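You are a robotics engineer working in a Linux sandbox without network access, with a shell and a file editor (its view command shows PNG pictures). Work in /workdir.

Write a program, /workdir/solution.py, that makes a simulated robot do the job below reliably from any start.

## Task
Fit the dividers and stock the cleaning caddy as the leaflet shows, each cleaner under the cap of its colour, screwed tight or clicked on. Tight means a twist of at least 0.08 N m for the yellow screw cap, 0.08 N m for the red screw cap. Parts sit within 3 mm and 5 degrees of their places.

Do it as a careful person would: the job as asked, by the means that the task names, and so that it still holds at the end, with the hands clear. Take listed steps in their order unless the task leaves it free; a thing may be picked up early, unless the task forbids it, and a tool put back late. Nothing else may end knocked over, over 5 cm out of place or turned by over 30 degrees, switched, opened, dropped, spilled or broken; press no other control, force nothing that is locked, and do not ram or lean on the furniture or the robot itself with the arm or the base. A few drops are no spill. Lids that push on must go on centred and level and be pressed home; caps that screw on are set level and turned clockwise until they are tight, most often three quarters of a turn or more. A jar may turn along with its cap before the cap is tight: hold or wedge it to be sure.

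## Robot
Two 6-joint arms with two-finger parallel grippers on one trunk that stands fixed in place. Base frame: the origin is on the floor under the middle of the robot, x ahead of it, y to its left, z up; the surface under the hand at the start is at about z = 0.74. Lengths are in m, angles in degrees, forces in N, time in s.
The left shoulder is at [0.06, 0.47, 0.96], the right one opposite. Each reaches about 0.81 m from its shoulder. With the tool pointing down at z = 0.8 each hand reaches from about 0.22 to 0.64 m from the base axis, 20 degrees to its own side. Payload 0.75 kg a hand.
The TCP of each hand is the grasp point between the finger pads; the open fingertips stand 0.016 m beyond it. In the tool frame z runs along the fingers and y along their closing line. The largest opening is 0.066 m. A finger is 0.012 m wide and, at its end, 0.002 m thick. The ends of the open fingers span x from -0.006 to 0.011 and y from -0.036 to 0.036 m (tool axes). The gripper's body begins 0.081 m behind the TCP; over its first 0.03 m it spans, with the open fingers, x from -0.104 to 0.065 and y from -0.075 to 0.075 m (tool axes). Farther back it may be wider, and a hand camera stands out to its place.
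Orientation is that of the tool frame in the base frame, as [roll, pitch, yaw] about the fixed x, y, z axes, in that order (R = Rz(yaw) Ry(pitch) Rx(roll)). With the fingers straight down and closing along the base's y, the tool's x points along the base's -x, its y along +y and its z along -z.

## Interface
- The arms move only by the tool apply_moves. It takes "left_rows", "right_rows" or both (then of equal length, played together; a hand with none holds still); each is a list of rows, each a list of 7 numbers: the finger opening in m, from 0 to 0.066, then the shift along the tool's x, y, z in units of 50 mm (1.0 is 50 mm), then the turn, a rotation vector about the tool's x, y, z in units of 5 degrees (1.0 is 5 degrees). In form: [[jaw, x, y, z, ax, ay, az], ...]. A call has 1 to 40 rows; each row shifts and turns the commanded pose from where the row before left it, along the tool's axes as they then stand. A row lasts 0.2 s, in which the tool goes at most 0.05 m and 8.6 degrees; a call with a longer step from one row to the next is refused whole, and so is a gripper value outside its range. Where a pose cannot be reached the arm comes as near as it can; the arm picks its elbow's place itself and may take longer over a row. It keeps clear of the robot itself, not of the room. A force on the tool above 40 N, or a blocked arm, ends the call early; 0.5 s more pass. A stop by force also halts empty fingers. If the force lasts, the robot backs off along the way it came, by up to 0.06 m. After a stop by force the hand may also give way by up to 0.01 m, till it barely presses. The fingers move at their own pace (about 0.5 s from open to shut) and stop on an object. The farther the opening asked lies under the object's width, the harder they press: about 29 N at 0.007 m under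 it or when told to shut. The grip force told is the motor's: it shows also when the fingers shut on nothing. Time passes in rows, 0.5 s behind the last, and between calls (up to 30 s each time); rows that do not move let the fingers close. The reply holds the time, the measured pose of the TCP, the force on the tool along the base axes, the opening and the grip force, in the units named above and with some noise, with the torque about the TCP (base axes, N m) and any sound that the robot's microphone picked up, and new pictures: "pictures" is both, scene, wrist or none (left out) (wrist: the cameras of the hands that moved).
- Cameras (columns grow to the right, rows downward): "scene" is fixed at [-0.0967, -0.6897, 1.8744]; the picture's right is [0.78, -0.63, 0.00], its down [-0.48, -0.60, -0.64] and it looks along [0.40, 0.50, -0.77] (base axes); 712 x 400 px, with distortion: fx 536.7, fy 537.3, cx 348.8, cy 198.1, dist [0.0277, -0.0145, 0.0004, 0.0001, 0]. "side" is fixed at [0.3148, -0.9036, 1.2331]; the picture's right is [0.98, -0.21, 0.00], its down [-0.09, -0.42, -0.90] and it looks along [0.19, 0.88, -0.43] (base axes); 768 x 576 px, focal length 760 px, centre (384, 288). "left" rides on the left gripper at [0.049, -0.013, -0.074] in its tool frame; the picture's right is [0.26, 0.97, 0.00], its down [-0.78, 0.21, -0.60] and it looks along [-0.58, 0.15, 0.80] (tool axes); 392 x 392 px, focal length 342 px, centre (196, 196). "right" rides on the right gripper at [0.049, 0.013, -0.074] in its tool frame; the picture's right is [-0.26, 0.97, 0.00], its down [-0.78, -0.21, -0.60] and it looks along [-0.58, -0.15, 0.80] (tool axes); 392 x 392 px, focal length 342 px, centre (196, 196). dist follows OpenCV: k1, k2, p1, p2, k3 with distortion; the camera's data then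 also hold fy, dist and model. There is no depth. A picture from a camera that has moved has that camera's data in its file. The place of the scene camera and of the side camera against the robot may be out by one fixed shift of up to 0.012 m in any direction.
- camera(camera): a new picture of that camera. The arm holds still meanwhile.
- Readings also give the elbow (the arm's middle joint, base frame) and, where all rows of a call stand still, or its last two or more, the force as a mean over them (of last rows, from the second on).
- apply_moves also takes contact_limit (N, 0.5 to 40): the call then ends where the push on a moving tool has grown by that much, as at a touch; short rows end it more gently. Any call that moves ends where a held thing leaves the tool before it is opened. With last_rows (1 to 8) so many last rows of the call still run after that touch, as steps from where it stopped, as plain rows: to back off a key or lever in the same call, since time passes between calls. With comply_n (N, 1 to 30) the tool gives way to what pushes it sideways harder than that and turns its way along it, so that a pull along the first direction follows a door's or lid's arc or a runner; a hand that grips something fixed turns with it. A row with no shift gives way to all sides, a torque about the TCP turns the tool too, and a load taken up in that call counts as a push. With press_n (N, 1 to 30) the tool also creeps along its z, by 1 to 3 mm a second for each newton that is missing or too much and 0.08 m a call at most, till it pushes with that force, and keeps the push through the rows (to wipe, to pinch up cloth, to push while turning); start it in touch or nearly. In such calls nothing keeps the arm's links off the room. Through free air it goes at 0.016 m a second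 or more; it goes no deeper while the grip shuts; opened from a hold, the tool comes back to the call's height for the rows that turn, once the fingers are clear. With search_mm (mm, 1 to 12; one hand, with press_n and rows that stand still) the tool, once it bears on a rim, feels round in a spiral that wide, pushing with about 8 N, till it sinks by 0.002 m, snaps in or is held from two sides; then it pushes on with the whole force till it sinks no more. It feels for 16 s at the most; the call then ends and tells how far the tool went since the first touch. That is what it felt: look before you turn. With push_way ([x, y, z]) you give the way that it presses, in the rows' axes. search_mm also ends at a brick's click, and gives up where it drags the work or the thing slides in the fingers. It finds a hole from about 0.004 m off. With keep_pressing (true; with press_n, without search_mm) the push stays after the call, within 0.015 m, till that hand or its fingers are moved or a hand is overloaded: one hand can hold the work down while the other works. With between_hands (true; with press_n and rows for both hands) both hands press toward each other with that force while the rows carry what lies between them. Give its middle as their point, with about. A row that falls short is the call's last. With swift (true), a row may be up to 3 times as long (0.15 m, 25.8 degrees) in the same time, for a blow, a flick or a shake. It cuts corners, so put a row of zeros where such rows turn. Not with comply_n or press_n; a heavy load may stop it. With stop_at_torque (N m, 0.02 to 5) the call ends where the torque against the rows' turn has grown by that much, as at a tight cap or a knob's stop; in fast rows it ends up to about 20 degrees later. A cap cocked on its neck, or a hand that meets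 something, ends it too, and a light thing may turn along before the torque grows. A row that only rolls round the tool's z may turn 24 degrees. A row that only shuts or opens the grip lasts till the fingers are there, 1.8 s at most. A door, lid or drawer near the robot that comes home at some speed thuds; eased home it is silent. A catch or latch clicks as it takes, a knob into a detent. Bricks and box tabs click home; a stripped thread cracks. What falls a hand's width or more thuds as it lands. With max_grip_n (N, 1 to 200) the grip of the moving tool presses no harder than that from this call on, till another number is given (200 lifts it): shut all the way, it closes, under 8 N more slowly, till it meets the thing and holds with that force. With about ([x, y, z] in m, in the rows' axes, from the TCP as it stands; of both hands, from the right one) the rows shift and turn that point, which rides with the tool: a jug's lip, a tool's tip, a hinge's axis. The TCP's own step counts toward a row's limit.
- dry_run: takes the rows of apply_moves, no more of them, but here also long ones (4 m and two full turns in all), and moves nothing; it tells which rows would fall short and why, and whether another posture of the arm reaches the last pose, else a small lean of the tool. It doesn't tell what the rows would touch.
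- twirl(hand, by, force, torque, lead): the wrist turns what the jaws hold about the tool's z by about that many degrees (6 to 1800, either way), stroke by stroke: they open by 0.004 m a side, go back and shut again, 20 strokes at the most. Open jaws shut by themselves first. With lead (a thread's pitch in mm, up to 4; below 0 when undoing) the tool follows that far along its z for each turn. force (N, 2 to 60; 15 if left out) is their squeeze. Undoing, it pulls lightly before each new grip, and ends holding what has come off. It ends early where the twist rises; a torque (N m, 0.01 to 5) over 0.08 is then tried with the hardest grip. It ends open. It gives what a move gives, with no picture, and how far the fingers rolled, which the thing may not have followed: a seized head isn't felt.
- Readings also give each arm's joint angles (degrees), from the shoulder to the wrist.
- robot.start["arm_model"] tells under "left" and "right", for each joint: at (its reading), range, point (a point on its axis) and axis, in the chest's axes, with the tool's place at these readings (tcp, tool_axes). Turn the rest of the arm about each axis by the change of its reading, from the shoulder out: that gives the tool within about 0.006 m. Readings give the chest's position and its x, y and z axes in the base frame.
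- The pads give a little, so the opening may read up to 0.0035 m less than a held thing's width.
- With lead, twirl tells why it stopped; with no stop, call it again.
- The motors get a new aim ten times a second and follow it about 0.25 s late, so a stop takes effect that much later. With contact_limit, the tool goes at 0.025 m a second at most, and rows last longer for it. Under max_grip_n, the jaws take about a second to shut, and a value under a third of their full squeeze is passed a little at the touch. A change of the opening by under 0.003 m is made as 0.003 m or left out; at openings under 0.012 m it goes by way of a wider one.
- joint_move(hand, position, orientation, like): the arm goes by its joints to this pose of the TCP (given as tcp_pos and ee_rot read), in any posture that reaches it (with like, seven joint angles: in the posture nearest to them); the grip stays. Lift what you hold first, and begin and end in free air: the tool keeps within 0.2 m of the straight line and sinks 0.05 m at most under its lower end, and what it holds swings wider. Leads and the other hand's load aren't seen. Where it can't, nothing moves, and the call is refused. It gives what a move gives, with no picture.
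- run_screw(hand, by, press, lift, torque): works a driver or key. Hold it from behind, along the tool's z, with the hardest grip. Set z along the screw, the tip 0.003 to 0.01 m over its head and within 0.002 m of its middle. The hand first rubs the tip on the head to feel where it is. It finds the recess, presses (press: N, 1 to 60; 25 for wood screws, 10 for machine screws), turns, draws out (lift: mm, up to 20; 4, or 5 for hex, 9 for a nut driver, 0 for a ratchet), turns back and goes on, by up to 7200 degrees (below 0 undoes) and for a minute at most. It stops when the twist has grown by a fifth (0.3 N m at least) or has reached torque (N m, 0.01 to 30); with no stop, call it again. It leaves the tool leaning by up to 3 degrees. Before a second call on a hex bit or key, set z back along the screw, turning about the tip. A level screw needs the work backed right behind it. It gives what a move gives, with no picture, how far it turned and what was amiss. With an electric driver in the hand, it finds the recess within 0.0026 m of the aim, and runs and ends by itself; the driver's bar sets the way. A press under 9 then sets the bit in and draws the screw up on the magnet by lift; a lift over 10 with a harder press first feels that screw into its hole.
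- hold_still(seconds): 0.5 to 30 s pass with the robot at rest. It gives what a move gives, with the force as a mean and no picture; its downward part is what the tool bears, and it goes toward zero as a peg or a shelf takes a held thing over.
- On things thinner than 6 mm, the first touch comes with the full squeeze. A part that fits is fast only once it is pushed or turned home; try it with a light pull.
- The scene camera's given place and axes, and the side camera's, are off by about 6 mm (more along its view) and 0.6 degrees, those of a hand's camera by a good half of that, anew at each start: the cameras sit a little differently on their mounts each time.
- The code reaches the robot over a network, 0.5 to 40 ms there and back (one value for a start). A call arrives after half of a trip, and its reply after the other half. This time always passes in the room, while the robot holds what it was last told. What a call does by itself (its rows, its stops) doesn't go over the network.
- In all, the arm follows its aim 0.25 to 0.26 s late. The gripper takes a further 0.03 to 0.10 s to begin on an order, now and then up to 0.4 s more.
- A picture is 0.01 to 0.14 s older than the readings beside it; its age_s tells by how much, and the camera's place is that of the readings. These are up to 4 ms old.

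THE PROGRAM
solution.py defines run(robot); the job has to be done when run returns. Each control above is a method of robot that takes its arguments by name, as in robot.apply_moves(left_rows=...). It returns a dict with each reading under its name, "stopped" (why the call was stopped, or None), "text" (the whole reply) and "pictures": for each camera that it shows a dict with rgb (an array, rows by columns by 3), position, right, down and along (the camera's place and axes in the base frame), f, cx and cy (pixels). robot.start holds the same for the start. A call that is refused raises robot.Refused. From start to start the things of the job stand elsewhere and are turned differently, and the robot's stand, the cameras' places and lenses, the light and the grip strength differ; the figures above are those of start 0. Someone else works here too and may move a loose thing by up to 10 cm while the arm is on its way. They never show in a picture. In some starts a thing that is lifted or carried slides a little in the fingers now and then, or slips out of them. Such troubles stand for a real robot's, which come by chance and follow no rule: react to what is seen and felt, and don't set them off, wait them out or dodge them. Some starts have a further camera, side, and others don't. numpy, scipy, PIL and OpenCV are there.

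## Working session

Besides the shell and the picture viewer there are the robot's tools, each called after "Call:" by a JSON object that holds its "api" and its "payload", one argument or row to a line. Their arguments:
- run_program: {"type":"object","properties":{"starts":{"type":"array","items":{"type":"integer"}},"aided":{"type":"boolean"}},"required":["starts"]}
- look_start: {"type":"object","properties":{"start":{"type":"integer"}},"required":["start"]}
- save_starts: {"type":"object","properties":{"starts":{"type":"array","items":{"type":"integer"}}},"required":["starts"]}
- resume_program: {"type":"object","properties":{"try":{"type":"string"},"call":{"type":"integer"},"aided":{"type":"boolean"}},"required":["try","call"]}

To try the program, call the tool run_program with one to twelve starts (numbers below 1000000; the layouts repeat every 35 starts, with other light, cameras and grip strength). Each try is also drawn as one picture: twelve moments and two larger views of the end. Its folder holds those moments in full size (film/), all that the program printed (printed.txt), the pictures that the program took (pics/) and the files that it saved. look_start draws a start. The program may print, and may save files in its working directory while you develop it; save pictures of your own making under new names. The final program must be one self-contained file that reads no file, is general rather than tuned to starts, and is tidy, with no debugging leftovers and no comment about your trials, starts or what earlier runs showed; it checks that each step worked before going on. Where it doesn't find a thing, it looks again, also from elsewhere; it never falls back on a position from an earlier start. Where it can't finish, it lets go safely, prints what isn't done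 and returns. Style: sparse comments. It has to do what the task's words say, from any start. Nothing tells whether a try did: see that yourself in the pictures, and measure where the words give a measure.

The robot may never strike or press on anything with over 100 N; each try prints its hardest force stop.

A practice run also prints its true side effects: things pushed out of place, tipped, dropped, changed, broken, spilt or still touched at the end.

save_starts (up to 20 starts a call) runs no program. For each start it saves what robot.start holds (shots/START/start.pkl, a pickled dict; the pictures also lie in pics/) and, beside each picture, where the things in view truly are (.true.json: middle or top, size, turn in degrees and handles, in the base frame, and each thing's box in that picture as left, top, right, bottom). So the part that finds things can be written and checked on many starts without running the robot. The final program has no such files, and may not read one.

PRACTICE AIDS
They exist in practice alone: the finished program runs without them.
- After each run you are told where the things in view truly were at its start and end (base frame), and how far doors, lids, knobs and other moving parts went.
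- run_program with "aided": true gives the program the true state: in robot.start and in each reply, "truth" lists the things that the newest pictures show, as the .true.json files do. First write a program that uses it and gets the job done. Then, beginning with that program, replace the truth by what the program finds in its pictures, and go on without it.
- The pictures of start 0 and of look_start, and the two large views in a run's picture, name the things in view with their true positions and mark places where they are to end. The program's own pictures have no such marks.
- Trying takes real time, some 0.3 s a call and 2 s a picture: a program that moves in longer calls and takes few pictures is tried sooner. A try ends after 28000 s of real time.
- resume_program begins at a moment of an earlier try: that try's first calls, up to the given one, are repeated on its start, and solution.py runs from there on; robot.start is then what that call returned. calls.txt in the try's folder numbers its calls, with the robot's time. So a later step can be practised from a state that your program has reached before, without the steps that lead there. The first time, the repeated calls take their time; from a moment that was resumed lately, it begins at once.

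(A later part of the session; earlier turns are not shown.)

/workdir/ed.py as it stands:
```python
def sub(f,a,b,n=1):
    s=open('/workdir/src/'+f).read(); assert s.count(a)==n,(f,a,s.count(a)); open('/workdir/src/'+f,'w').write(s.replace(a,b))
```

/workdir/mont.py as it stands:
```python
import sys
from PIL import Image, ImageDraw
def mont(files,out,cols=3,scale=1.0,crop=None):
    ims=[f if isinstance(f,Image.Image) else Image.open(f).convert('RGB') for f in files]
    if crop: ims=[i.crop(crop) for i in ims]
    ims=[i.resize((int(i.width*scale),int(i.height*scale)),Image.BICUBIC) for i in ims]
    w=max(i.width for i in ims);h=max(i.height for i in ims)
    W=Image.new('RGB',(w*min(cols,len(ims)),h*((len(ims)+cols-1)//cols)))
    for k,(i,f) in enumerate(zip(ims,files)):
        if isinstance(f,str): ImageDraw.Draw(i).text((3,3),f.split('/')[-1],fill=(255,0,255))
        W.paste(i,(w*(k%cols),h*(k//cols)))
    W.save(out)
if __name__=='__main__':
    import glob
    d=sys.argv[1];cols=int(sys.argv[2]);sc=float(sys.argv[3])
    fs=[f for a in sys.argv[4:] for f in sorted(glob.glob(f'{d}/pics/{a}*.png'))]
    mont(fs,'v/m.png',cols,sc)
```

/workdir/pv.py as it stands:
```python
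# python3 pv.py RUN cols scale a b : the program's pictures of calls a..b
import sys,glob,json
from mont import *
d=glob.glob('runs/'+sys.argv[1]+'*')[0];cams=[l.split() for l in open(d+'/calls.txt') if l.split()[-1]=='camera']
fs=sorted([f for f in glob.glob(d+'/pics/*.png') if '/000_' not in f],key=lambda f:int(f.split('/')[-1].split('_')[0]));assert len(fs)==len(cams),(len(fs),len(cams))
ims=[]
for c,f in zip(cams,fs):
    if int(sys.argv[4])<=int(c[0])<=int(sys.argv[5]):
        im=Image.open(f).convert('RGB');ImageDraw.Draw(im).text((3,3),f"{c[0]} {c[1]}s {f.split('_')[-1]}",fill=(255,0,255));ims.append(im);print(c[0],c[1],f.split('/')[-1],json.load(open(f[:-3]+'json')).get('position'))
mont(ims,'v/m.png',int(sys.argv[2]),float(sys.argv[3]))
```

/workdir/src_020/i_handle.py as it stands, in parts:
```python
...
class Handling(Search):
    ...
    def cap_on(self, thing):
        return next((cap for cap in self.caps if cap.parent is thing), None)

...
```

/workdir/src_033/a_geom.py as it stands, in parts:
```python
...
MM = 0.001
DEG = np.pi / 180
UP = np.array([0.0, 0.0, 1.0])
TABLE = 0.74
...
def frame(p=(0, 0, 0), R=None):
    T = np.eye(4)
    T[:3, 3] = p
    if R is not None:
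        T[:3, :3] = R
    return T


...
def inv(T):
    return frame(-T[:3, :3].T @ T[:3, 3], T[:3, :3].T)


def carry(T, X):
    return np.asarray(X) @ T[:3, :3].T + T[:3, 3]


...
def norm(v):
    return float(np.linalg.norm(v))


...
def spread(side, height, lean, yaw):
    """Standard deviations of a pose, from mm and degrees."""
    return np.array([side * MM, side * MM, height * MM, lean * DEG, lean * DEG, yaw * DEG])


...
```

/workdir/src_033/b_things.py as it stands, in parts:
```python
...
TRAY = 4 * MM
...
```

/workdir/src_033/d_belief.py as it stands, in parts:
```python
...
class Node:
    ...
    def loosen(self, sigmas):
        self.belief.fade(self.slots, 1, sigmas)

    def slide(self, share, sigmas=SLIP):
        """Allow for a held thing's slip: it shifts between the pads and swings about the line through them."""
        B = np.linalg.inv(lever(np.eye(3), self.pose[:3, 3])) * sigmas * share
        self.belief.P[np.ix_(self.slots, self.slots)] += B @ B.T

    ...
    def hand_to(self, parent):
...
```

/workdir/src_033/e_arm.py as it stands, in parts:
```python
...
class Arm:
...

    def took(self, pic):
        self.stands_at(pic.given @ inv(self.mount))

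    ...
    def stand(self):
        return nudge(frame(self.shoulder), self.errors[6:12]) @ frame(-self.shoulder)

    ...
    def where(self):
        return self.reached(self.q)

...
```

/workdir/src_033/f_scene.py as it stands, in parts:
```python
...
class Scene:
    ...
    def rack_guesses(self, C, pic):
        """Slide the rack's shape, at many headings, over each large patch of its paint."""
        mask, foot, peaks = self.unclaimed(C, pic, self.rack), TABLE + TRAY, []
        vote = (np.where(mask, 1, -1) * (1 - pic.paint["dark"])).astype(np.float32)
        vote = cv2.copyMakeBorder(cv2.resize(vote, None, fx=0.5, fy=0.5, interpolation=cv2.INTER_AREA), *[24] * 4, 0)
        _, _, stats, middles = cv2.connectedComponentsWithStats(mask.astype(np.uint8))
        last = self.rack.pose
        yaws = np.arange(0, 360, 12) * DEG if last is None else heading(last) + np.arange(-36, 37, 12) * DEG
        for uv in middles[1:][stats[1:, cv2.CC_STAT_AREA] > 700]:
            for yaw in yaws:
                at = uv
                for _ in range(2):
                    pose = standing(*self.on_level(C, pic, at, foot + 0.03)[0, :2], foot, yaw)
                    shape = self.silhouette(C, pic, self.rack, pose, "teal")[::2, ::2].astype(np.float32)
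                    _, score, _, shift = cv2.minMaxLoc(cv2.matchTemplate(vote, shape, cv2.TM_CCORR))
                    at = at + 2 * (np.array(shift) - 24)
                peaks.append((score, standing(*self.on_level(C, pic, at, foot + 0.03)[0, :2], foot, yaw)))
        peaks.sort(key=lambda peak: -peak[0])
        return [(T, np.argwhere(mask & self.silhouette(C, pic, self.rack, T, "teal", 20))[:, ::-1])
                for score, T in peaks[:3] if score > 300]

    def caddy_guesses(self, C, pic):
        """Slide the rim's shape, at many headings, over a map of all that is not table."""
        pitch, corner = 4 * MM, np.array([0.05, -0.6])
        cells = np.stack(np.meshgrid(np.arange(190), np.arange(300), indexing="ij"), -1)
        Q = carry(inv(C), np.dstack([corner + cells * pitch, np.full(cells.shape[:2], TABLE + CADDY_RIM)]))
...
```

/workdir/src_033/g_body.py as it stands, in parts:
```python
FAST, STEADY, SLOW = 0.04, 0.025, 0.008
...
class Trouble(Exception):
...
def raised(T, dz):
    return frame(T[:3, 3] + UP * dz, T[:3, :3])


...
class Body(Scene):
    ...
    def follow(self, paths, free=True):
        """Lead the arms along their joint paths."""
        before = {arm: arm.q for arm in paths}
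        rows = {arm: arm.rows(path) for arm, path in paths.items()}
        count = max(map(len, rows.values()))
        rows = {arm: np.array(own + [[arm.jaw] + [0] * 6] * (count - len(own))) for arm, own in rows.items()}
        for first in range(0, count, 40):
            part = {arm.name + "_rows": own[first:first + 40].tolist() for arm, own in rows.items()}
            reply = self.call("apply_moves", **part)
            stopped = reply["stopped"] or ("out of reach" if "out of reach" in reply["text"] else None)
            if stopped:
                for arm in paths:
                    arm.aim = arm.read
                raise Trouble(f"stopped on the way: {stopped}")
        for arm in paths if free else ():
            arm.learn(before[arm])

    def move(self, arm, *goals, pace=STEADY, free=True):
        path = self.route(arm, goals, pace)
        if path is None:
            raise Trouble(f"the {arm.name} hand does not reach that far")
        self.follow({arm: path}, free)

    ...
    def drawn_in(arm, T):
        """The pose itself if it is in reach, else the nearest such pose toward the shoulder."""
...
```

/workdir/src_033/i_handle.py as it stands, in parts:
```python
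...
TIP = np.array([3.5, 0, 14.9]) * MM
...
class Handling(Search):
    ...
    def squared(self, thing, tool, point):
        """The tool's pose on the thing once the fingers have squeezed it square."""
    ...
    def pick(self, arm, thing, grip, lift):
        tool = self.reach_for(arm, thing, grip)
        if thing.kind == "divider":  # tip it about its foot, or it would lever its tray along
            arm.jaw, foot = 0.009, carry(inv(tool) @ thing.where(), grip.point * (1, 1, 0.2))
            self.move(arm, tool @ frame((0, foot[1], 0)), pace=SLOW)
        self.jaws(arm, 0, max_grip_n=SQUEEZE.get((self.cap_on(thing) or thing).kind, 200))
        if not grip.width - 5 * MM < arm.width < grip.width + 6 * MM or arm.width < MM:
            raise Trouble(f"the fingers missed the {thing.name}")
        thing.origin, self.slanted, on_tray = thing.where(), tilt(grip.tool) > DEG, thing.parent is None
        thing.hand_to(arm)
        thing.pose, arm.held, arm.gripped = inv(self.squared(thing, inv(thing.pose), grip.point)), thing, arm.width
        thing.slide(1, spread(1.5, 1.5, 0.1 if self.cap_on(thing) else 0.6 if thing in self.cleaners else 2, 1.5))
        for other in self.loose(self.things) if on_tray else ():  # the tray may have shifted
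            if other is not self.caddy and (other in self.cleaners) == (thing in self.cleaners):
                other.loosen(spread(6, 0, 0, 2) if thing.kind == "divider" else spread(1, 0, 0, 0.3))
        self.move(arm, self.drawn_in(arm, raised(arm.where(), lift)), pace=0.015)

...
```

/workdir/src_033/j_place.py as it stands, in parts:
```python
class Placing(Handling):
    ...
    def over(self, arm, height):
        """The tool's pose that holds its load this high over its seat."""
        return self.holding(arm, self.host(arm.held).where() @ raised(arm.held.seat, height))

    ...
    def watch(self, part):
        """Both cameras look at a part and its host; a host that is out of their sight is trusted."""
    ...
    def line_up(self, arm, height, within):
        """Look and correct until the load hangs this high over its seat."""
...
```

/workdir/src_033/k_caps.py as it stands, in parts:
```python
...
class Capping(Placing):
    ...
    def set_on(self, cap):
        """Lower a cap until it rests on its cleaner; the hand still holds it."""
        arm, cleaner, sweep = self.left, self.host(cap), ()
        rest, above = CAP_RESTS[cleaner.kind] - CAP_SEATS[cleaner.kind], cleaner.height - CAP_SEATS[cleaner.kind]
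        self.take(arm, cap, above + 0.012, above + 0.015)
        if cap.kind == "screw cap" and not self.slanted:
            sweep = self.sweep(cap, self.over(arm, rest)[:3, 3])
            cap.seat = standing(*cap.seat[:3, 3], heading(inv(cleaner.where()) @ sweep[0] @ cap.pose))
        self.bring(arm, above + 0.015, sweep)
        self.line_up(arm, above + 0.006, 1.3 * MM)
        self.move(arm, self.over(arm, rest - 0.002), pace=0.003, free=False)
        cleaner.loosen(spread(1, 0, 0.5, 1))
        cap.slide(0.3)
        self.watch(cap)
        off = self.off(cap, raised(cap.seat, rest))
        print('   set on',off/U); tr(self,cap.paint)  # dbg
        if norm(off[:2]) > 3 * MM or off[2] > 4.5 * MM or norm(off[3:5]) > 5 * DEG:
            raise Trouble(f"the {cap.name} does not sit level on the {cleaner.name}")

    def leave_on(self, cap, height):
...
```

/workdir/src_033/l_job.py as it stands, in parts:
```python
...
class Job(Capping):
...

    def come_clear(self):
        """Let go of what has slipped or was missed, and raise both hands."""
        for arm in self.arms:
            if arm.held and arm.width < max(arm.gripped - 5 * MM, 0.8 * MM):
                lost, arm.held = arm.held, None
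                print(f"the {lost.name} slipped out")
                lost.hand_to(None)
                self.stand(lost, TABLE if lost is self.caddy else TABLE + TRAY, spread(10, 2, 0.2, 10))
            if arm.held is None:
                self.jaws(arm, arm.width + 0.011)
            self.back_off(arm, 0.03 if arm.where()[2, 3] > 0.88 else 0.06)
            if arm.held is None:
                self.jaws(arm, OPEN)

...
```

View /workdir/v/m.png

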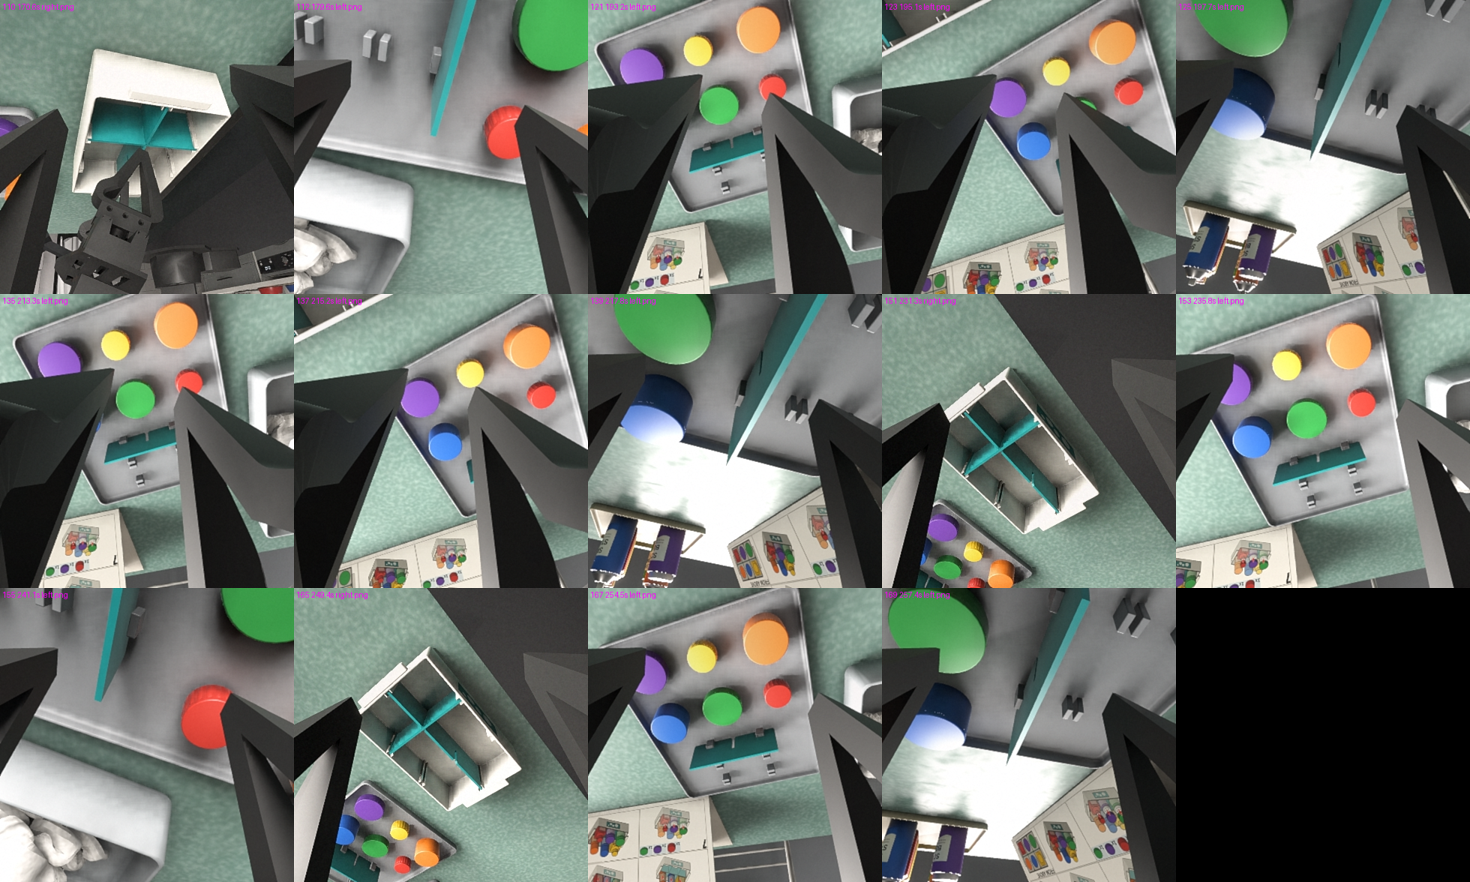

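```bash
cd /workdir && grep joint_move runs/033_start1013/calls.txt | awk '{printf "%s ",$1}'; echo; python3 pv.py 033_start1013 6 0.62 545 640 | cut -c1-60
```

```text
332 335 338 341 344 347 350 353 356 359 362 365 552 555 585 588 606 609 612 615 618 621 624 627 630 633 669 673 689 693 
546 828.0 595_left.png [0.2394, -0.0734, 0.9495]
547 828.4 596_right.png [0.1816, -0.2504, 0.9446]
549 830.2 598_left.png [0.2393, -0.0743, 0.9447]
550 830.5 599_right.png [0.1816, -0.2504, 0.9446]
559 843.3 609_right.png [0.1694, -0.0959, 1.1044]
561 845.2 611_right.png [0.1356, -0.1642, 1.1127]
564 855.1 614_left.png [0.2431, -0.072, 0.9621]
565 855.6 615_right.png [0.1821, -0.2509, 0.9432]
569 859.8 619_left.png [0.2421, -0.071, 0.9517]
570 860.3 620_right.png [0.1821, -0.2509, 0.9432]
574 864.0 624_left.png [0.2437, -0.0685, 0.947]
575 864.3 625_right.png [0.1821, -0.2509, 0.9432]
579 868.4 629_left.png [0.2434, -0.0681, 0.9505]
580 869.0 630_right.png [0.1821, -0.2509, 0.9432]
582 870.9 632_left.png [0.2438, -0.0684, 0.9475]
583 871.2 633_right.png [0.1821, -0.2509, 0.9432]
592 883.5 643_right.png [0.1694, -0.0944, 1.1068]
594 885.5 645_right.png [0.1366, -0.1655, 1.1129]
597 895.3 648_left.png [0.247, -0.0672, 0.9615]
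598 895.7 649_right.png [0.1822, -0.2509, 0.9443]
600 896.6 651_left.png [0.2469, -0.0667, 0.9538]
601 897.1 652_right.png [0.1822, -0.2509, 0.9443]
603 898.9 654_left.png [0.2467, -0.0666, 0.9413]
604 899.4 655_right.png [0.1822, -0.2509, 0.9443]
636 1041.7 690_right.png [0.1821, -0.251, 0.9442]
637 1042.0 691_left.png [0.2314, -0.0574, 0.9798]
639 1046.8 693_left.png [0.2192, -0.0015, 0.9719]
```

View /workdir/v/m.png

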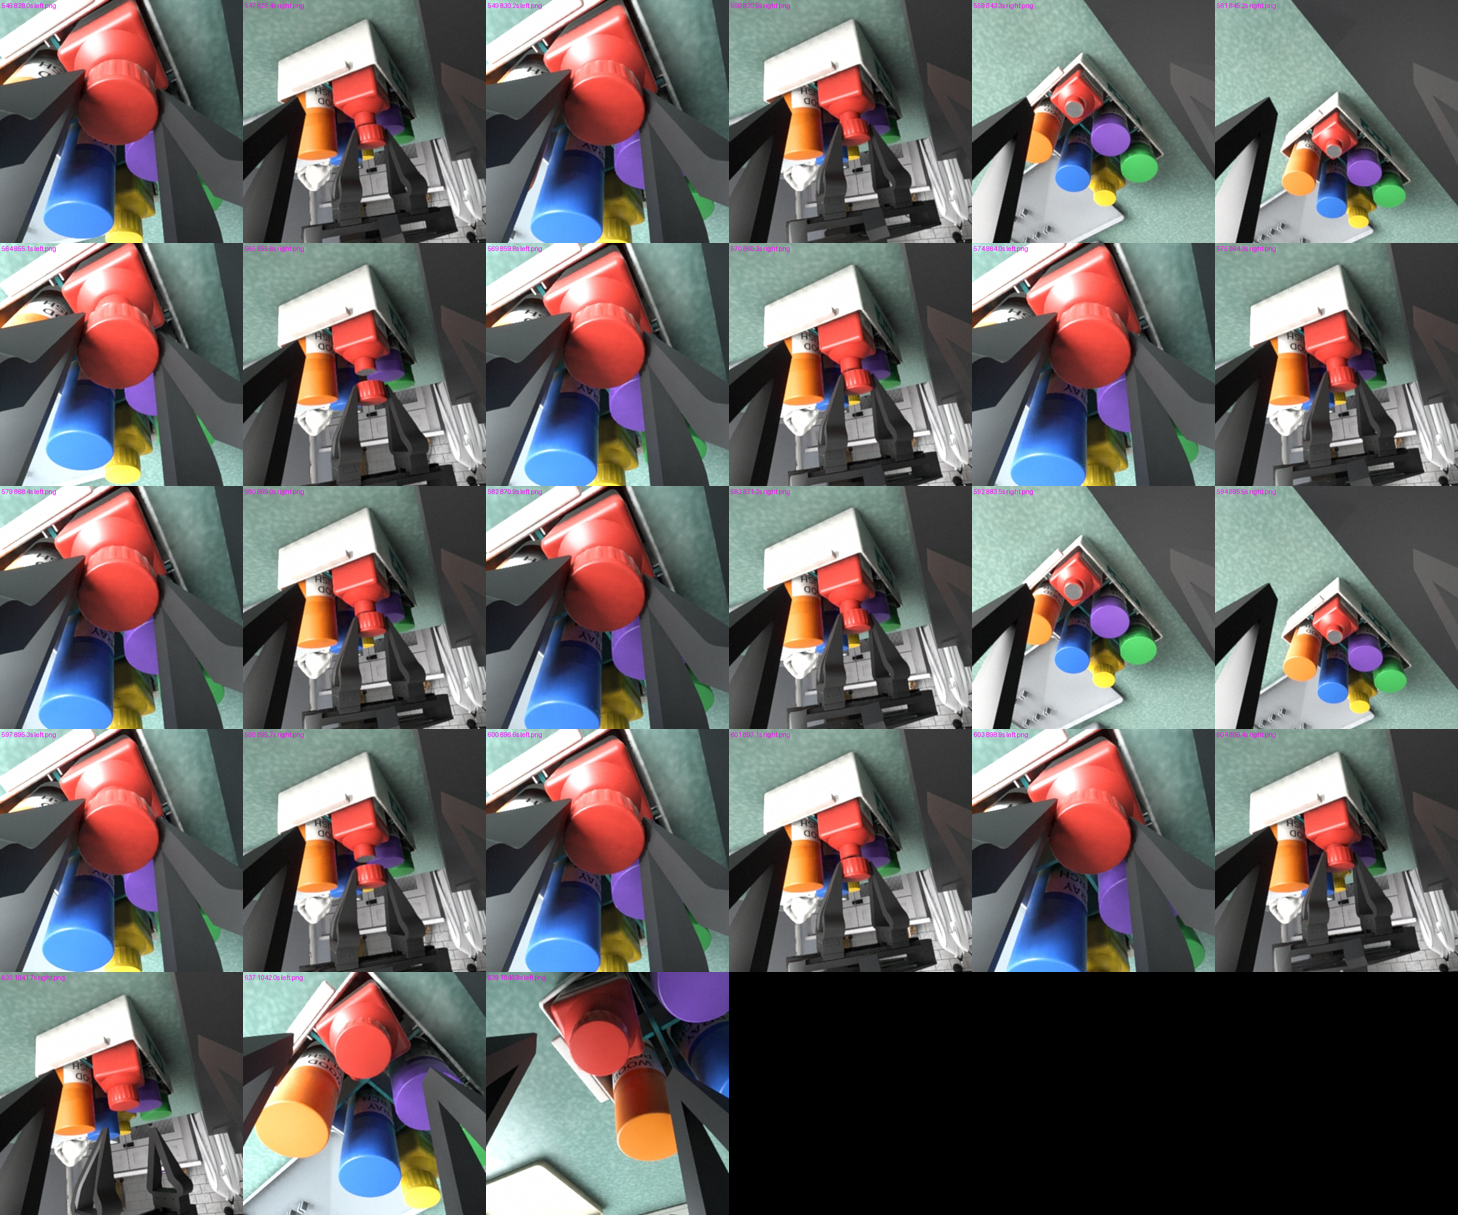

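```bash
cd /workdir && sed -n 630,708p runs/033_start1013/calls.txt | awk '{printf "%s:%s ",$1,substr($4,1,3)}'; echo; python3 pv.py 033_start1013 5 0.72 636 700 | cut -c1-60
```

```text
630:joi 631:app 632:twi 633:joi 634:app 635:app 636:cam 637:cam 638:app 639:cam 640:app 641:app 642:app 643:app 644:app 645:app 646:cam 647:cam 648:app 649:app 650:cam 651:cam 652:app 653:app 654:app 655:app 656:cam 657:cam 658:app 659:cam 660:app 661:cam 662:app 663:app 664:cam 665:app 666:cam 667:app 668:app 669:joi 670:app 671:app 672:app 673:joi 674:app 675:app 676:cam 677:app 678:app 679:cam 680:app 681:cam 682:app 683:app 684:cam 685:app 686:cam 687:app 688:app 689:joi 690:app 691:app 692:app 693:joi 694:app 695:app 696:cam 697:app 698:app 699:cam 700:app 701:cam 702:app 703:app 704:cam 705:app 706:cam 707:app 708:app 
636 1041.7 690_right.png [0.1821, -0.251, 0.9442]
637 1042.0 691_left.png [0.2314, -0.0574, 0.9798]
639 1046.8 693_left.png [0.2192, -0.0015, 0.9719]
646 1058.8 700_left.png [0.2129, -0.0108, 0.9366]
647 1059.5 701_right.png [0.4381, -0.2502, 0.9765]
650 1061.5 704_left.png [0.2143, -0.0122, 0.9419]
651 1062.1 705_right.png [0.4381, -0.2502, 0.9765]
656 1066.4 710_left.png [0.215, -0.0109, 0.9983]
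657 1067.1 711_right.png [0.4381, -0.2502, 0.9765]
659 1069.9 713_left.png [0.1718, 0.0816, 1.0603]
661 1073.0 715_left.png [0.2585, 0.1931, 1.0626]
664 1078.5 718_right.png [0.268, -0.1127, 1.0635]
666 1081.3 720_right.png [0.1809, -0.0071, 1.0699]
676 1090.4 730_right.png [0.1691, -0.0959, 1.1131]
679 1095.8 734_left.png [0.1708, 0.0817, 1.0551]
681 1098.8 736_left.png [0.2597, 0.1912, 1.0601]
684 1104.4 739_right.png [0.2724, -0.1139, 1.0667]
686 1107.3 741_right.png [0.1806, -0.0079, 1.0695]
696 1116.5 751_right.png [0.171, -0.0954, 1.1132]
699 1121.9 754_left.png [0.1719, 0.0802, 1.0539]
```

View /workdir/v/m.png

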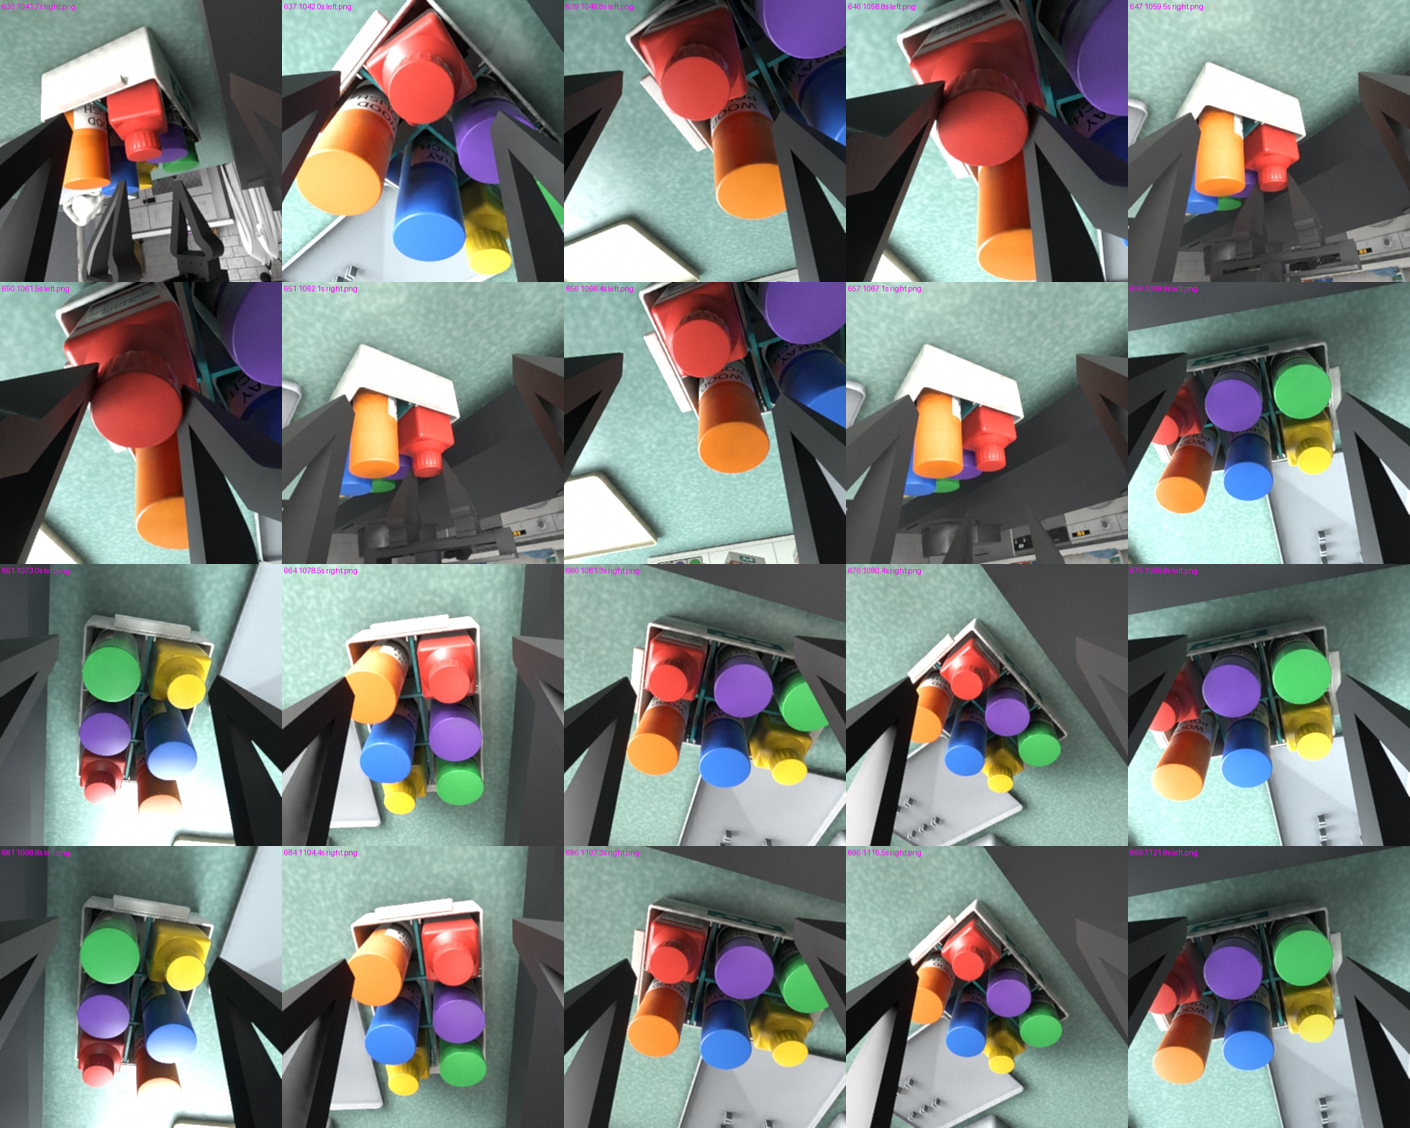

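```bash
cd /workdir && cat at.py rec.py shadow.py; for r in 029_start43 030_start46 030_start50 031_start47 031_start55 032_start48; do echo $r; grep -B16 "=== inspect" runs/$r/printed.txt | grep "sees" | awk '{printf "%s %s ",$1,$2}'; echo; done
```

```text
# python3 at.py RUN SRCDIR calls... : pickles the job's state just before each of these calls -> v/at_RUN_N.pkl
import glob,sys,pickle,io,contextlib
for _f in sorted(glob.glob(sys.argv[2]+'/*.py')): exec(compile(open(_f).read(),_f,'exec'))
exec(open('devrun.py').read());SAVE=False
_l=open('lib.py').read();exec(_l[_l.index('class Replay'):_l.index('def truth_of')])
d=glob.glob('runs/'+sys.argv[1]+'*')[0];L=load_log(d);want=list(map(int,sys.argv[3:]))
class R2(Replay):
    def __getattr__(s,name):
        if s.n+1 in want: _P(open(f'v/at_{sys.argv[1]}_{s.n+1}.pkl','wb')).dump(job)
        if s.n+1>=max(want): sys.exit()
        return Replay.__getattr__(s,name)
job=Job(Logged(R2(L)))
with contextlib.redirect_stdout(io.StringIO()): job.work()
# python3 rec.py RUN SRCDIR : replay an aided run with the code that made it, and record the belief operations -> runs/RUN/ops.pkl
import glob,sys,pickle,io,contextlib
for _f in sorted(glob.glob(sys.argv[2]+'/*.py')): exec(compile(open(_f).read(),_f,'exec'))
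exec(open('devrun.py').read());SAVE=False
_l=open('lib.py').read();exec(_l[_l.index('class Replay'):_l.index('def truth_of')])
d=glob.glob('runs/'+sys.argv[1]+'*')[0];L=load_log(d)
R=Replay(L);job=Job(Logged(R));ops=[];depth=[0]
nm=lambda x:None if x is None else x.name
def wrap_(cls,name,rec):
    f=getattr(cls,name)
    def g(s,*a,**k):
        top=depth[0]==0;depth[0]+=1
        flags=({a_.name:nm(a_.held) for a_ in job.arms},[t.name for t in job.things if t.fast],{t.name:t.seat for t in job.things})
        try: return f(s,*a,**k)
        finally:
            depth[0]-=1
            if top: ops.append((name,R.n,flags,rec(s,*a,**k)))
    setattr(cls,name,g)
wrap_(Body,'call',lambda s,*a,**k:())
wrap_(Search,'survey',lambda s:())
wrap_(Scene,'observe',lambda s,arm,pic,things,first:(arm.name,[t.name for t in first]))
wrap_(Node,'slide',lambda s,k:(s.name,k))
wrap_(Search,'study',lambda s,arm,pic,wanted:(arm.name,[t.name for t in wanted]))
wrap_(Search,'read_label',lambda s,arm,pic:(arm.name,))
wrap_(Node,'loosen',lambda s,sig:(s.name,sig))
wrap_(Node,'hand_to',lambda s,p:(s.name,nm(p)))
wrap_(Node,'put',lambda s,pose,sig,parent=None:(s.name,pose,sig,nm(parent)))
wrap_(Handling,'stand',lambda s,t,z,sig:(t.name,z,sig))
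_sq=Handling.squared
def squared(s,thing,tool,point):
    if sys._getframe(1).f_code.co_name=='pick': ops.append(('squared',R.n,None,(thing.name,point)))
    return _sq(s,thing,tool,point)
Handling.squared=squared
try:
    with contextlib.redirect_stdout(io.StringIO()): job.work()
except (AssertionError,IndexError) as e: print('diverged',e)
print(R.n,'of',len(L),'calls',len(ops),'ops');pickle.dump(ops,open(d+'/ops.pkl','wb'))
# python3 shadow.py RUN [upto] [pics a-b] : feed a recorded run's pictures to the present src, and score the estimates against the truth
from lib import *
import io,contextlib,os
from PIL import ImageDraw
d=glob.glob('runs/'+sys.argv[1]+'*')[0];L=load_log(d);ops=pickle.load(open(d+'/ops.pkl','rb'))
upto=int(sys.argv[2]) if len(sys.argv)>2 else 1e9
if os.environ.get('PATCH'): exec(open(os.environ['PATCH']).read())
job=Job(Replay(L));N={x.name:x for x in job.things+list(job.arms)+[job.rack]};N[None]=None
out=open(f'v/shadow_{sys.argv[1]}{os.environ.get("TAG","")}.txt','w');T={};E=[];F=[];t0=time.time();os.makedirs('v/ov',exist_ok=True)
def true_of(th,things):
    c=[t for t in things if th.name.startswith(tname(t['name']))]
    return np.array(min(c,key=lambda t:norm(np.array(t['centre'])-th.centre()))['centre']) if c else None
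for name,n,flags,a in ops:
    prev,cur=globals().get('cur'),name
    if name=='look': name='observe'
    if n>upto: break
    if flags:
        for arm in job.arms: arm.held=N[flags[0][arm.name]]
        for t in job.things: t.fast=t.name in flags[1];t.seat=flags[2][t.name]
    with contextlib.redirect_stdout(out):
        if name=='survey': job.survey()
        elif name=='call':
            for arm in job.arms: arm.sense(L[n][2])
        elif name in('observe','study','read_label'):
            arm=N[a[0]];pic=Picture(L[n][2]['pictures'][arm.name],arm.gains)
            if name=='read_label': job.read_label(arm,pic);continue
            def shoot(arm): arm.took(pic);return pic
            job.shoot=shoot;first=[N[x] for x in a[1]]
            sh=job.look(arm,first) if name=='observe' else job.study(arm,shoot(arm),first)
            if os.environ.get('OV') and n in map(int,os.environ['OV'].split()):
                im=overlay(job,arm,pic,1.25);ImageDraw.Draw(im).text((3,3),str(n),fill=(255,0,0));im.save(f'v/ov/{n}.png')
            now=L[n][2].get('truth',());c=true_of(job.caddy,now)
            line=[]
            for th in job.known():
                host=job.host(th)
                if th is job.caddy or (th.parent is None) or (th.fast and th in job.dividers): continue
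                a_,b_=true_of(th,now),true_of(host,now)
                if a_ is None or b_ is None or norm((a_-b_)[:2])>0.13: continue
                e=(th.centre()-host.centre()-a_+b_)/MM;focus=th in first
                E.append((n,th.name,th.parent in job.arms,focus,e,arm.name))
                if th.parent in job.arms and job.cap_on(th) and true_of(job.cap_on(th),now) is not None and arm.name=='right':
                    c_=true_of(job.cap_on(th),now);foot=a_-(c_-a_)*th.height/2/(c_-a_)[2];F.append(((th.where()[:3,3]-host.centre()-foot+b_)/MM)[:2]);print('FOOT',n,th.name,F[-1],'cap',((job.cap_on(th).centre()-host.centre()-c_+b_)/MM),'est lean',th.where()[:2,2]/DEG,'true',(c_-a_)[:2]/(c_-a_)[2]/DEG,[t['tilt'] for t in now if t['name']==th.name],'tool',-job.left.where()[:2,2]/DEG)
                if norm(e[:2])>2.2 or abs(e[2])>3: line.append(f'{th.name}{"*"*focus} {e.round(1).tolist()}')
            print(n,arm.name[0],' '.join(f"{t.name[:2]}{t.name.split()[-1][:3]}:{v:.2f}" for t,v in sh.items()),'ERR '+'; '.join(line) if line else '')
        elif name=='loosen' and prev=='squared' and not os.environ.get('SRC'):
            th=N[a[0]];th.slide(1, spread(1.5, 1.5, 0.6 if th in job.cleaners else 2, 1.5))
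            for o in job.loose(job.things) if not job.cap_on(th) else ():
                if o is not job.caddy and (o in job.cleaners)==(th in job.cleaners): o.loosen(spread(6,0,0,2) if th.kind=='divider' else spread(1,0,0,.3))
        elif name=='loosen': N[a[0]].loosen(ADAPT(name,N[a[0]],a[1]) if 'ADAPT' in globals() else a[1])
        elif name=='slide': N[a[0]].slide(a[1])
        elif name=='hand_to': N[a[0]].hand_to(N[a[1]])
        elif name=='put':
            N[a[0]].put(a[1],ADAPT(name,N[a[0]],a[2]) if 'ADAPT' in globals() else a[2],N[a[3]])
        elif name=='stand': job.stand(N[a[0]],a[1],a[2])
        elif name=='squared': th=N[a[0]];th.pose=inv(job.squared(th,inv(th.pose),a[1]))
for label,sel in (('held div',lambda e:e[2] and 'div' in e[1]),('held cleaner',lambda e:e[2] and 'div' not in e[1] and 'cap' not in e[1]),('held cap',lambda e:e[2] and 'cap' in e[1]),('resting cleaner',lambda e:not e[2] and 'div' not in e[1] and 'cap' not in e[1]),('resting cap',lambda e:not e[2] and 'cap' in e[1])):
    x=np.array([norm(e[4][:2]) for e in E if sel(e) and (e[5]=='right' or not e[2])] or [0])
    print('%-16s n %4d  median %.1f  p90 %.1f  max %.1f  >2.5: %d'%(label,len(x),np.median(x),np.percentile(x,90),x.max(),(x>2.5).sum()))
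x=np.linalg.norm(F or [[0]],axis=1);print('feet n %d median %.1f p90 %.1f'%(len(x),np.median(x),np.percentile(x,90)),np.mean(F,0))
out.close();print('refits',open(out.name).read().count('refit'),'%.0fs'%(time.time()-t0))
pickle.dump(E,open('v/E_%s.pkl'%sys.argv[1],'wb'))
for th in job.cleaners:
    x=np.array([e[4] for e in E if e[1]==th.name and not e[2]][-12:])
    if len(x): print('  last',th.name,x.mean(0),x[-1])
029_start43
[858] left [860] left [863] right [865] right 
030_start46
[715] left [717] left [720] right [722] right 
030_start50
[1296] left [1298] left [1301] right [1303] right 
031_start47
[752] left [754] left [757] right [759] right 
031_start55
[613] left [615] left [618] right [620] right 
032_start48
[827] left [829] left [832] right [834] right 
```

```bash
cd /workdir && sed -i 's/^_l=open(.lib.py.).read();exec(_l\[_l.index(.class Replay.):_l.index(.def truth_of.)\])$/&\nif os.environ.get("X"): exec(open(os.environ["X"]).read())/' at.py && export OMP_NUM_THREADS=1 && time ( (python3 at.py 029_start43 src_029 858; python3 at.py 030_start46 src_030 715; python3 at.py 031_start47 src_031 160 211 213 752 ) & (python3 at.py 030_start50 src_030 1296; python3 at.py 031_start55 src_031 613; X=x4.py python3 at.py 032_start48 src_032 827); wait ); ls -la v/at_0*start*
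```

```text
Still running in the background as job /tmp/bash_jobs.1000/a4747549dc06 (pid 4532).
```

```bash
cd /workdir && cat > /tmp/e2.py <<'E'
import sys;sys.path.insert(0,'/workdir')
from ed import sub
sub('e_arm.py','''    def took(self, pic):''','''    def slipped(self):
        return self.held is not None and self.width < max(self.gripped - 4.5 * MM, 0.8 * MM)

    def took(self, pic):''')
sub('g_body.py','''                raise Trouble(f"stopped on the way: {stopped}")
''','''                raise Trouble(f"stopped on the way: {stopped}")
        for arm in self.arms:
            if arm.slipped():
                raise Trouble(f"the {arm.held.name} has slipped")
''')
sub('i_handle.py','''        thing.pose, arm.held, arm.gripped = inv(self.squared(thing, inv(thing.pose), grip.point)), thing, arm.width
''','''        thing.pose = inv(self.squared(thing, inv(thing.pose), grip.point))
        arm.held, arm.gripped = thing, min(arm.width, grip.width)
''')
sub('l_job.py','''    def come_clear(self):
        """Let go of what has slipped or was missed, and raise both hands."""
        for arm in self.arms:
            if arm.held and arm.width < max(arm.gripped - 5 * MM, 0.8 * MM):
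                lost, arm.held = arm.held, None
                print(f"the {lost.name} slipped out")
                lost.hand_to(None)
                self.stand(lost, TABLE if lost is self.caddy else TABLE + TRAY, spread(10, 2, 0.2, 10))
            if arm.held is None:''','''    def after_slip(self, arm):
        """An open cleaner may still hang by its neck; any other load is taken to stand below the fingers."""
        thing = arm.held
        if thing in self.cleaners and not self.cap_on(thing) and arm.width > 5 * MM:
            slid = thing.height - 0.007 - carry(inv(thing.pose), TIP)[2]
            thing.pose, arm.gripped = thing.pose @ frame(-slid * UP), arm.width
            thing.slide(1)
            if thing.where()[2, 3] > TABLE + TRAY + 0.012:
                return
        print(f"the {thing.name} slipped out")
        arm.held = None
        thing.hand_to(None)
        self.stand(thing, TABLE if thing is self.caddy else TABLE + TRAY, spread(10, 2, 0.2, 10))

    def come_clear(self):
        """Let go of what has slipped or was missed, and raise both hands."""
        for arm in self.arms:
            if arm.slipped():
                self.after_slip(arm)
        for arm in self.arms:
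            if arm.held is None:''')
sub('k_caps.py','''        self.line_up(arm, above + 0.006, 1.3 * MM)
        self.move(arm, self.over(arm, rest - 0.002), pace=0.003, free=False)
        cleaner.loosen(spread(1, 0, 0.5, 1))
        cap.slide(0.3)
        self.watch(cap)
        off = self.off(cap, raised(cap.seat, rest))
        print('   set on',off/U); tr(self,cap.paint)  # dbg
        if norm(off[:2]) > 3 * MM or off[2] > 4.5 * MM or norm(off[3:5]) > 5 * DEG:
            raise Trouble(f"the {cap.name} does not sit level on the {cleaner.name}")
''','''        for _ in range(2):
            self.line_up(arm, above + 0.006, 1.3 * MM)
            self.move(arm, self.over(arm, rest - 0.002), pace=0.003, free=False)
            cleaner.loosen(spread(1, 0, 0.5, 1))
            cap.slide(0.3)
            self.watch(cap)
            off = self.off(cap, raised(cap.seat, rest))
            print('   set on',off/U); tr(self,cap.paint)  # dbg
            if norm(off[:2]) < 3 * MM and off[2] < 4.5 * MM and norm(off[3:5]) < 5 * DEG:
                return
            self.move(arm, self.drawn_in(arm, raised(arm.where(), above + 0.01)), pace=SLOW, free=False)
            cleaner.loosen(spread(1, 0, 0.5, 1))
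        raise Trouble(f"the {cap.name} does not sit level on the {cleaner.name}")
''')
E
python3 /tmp/e2.py; cat /tmp/bash_jobs.1000/a4747549dc06/std*
```

```text
(no output)
```

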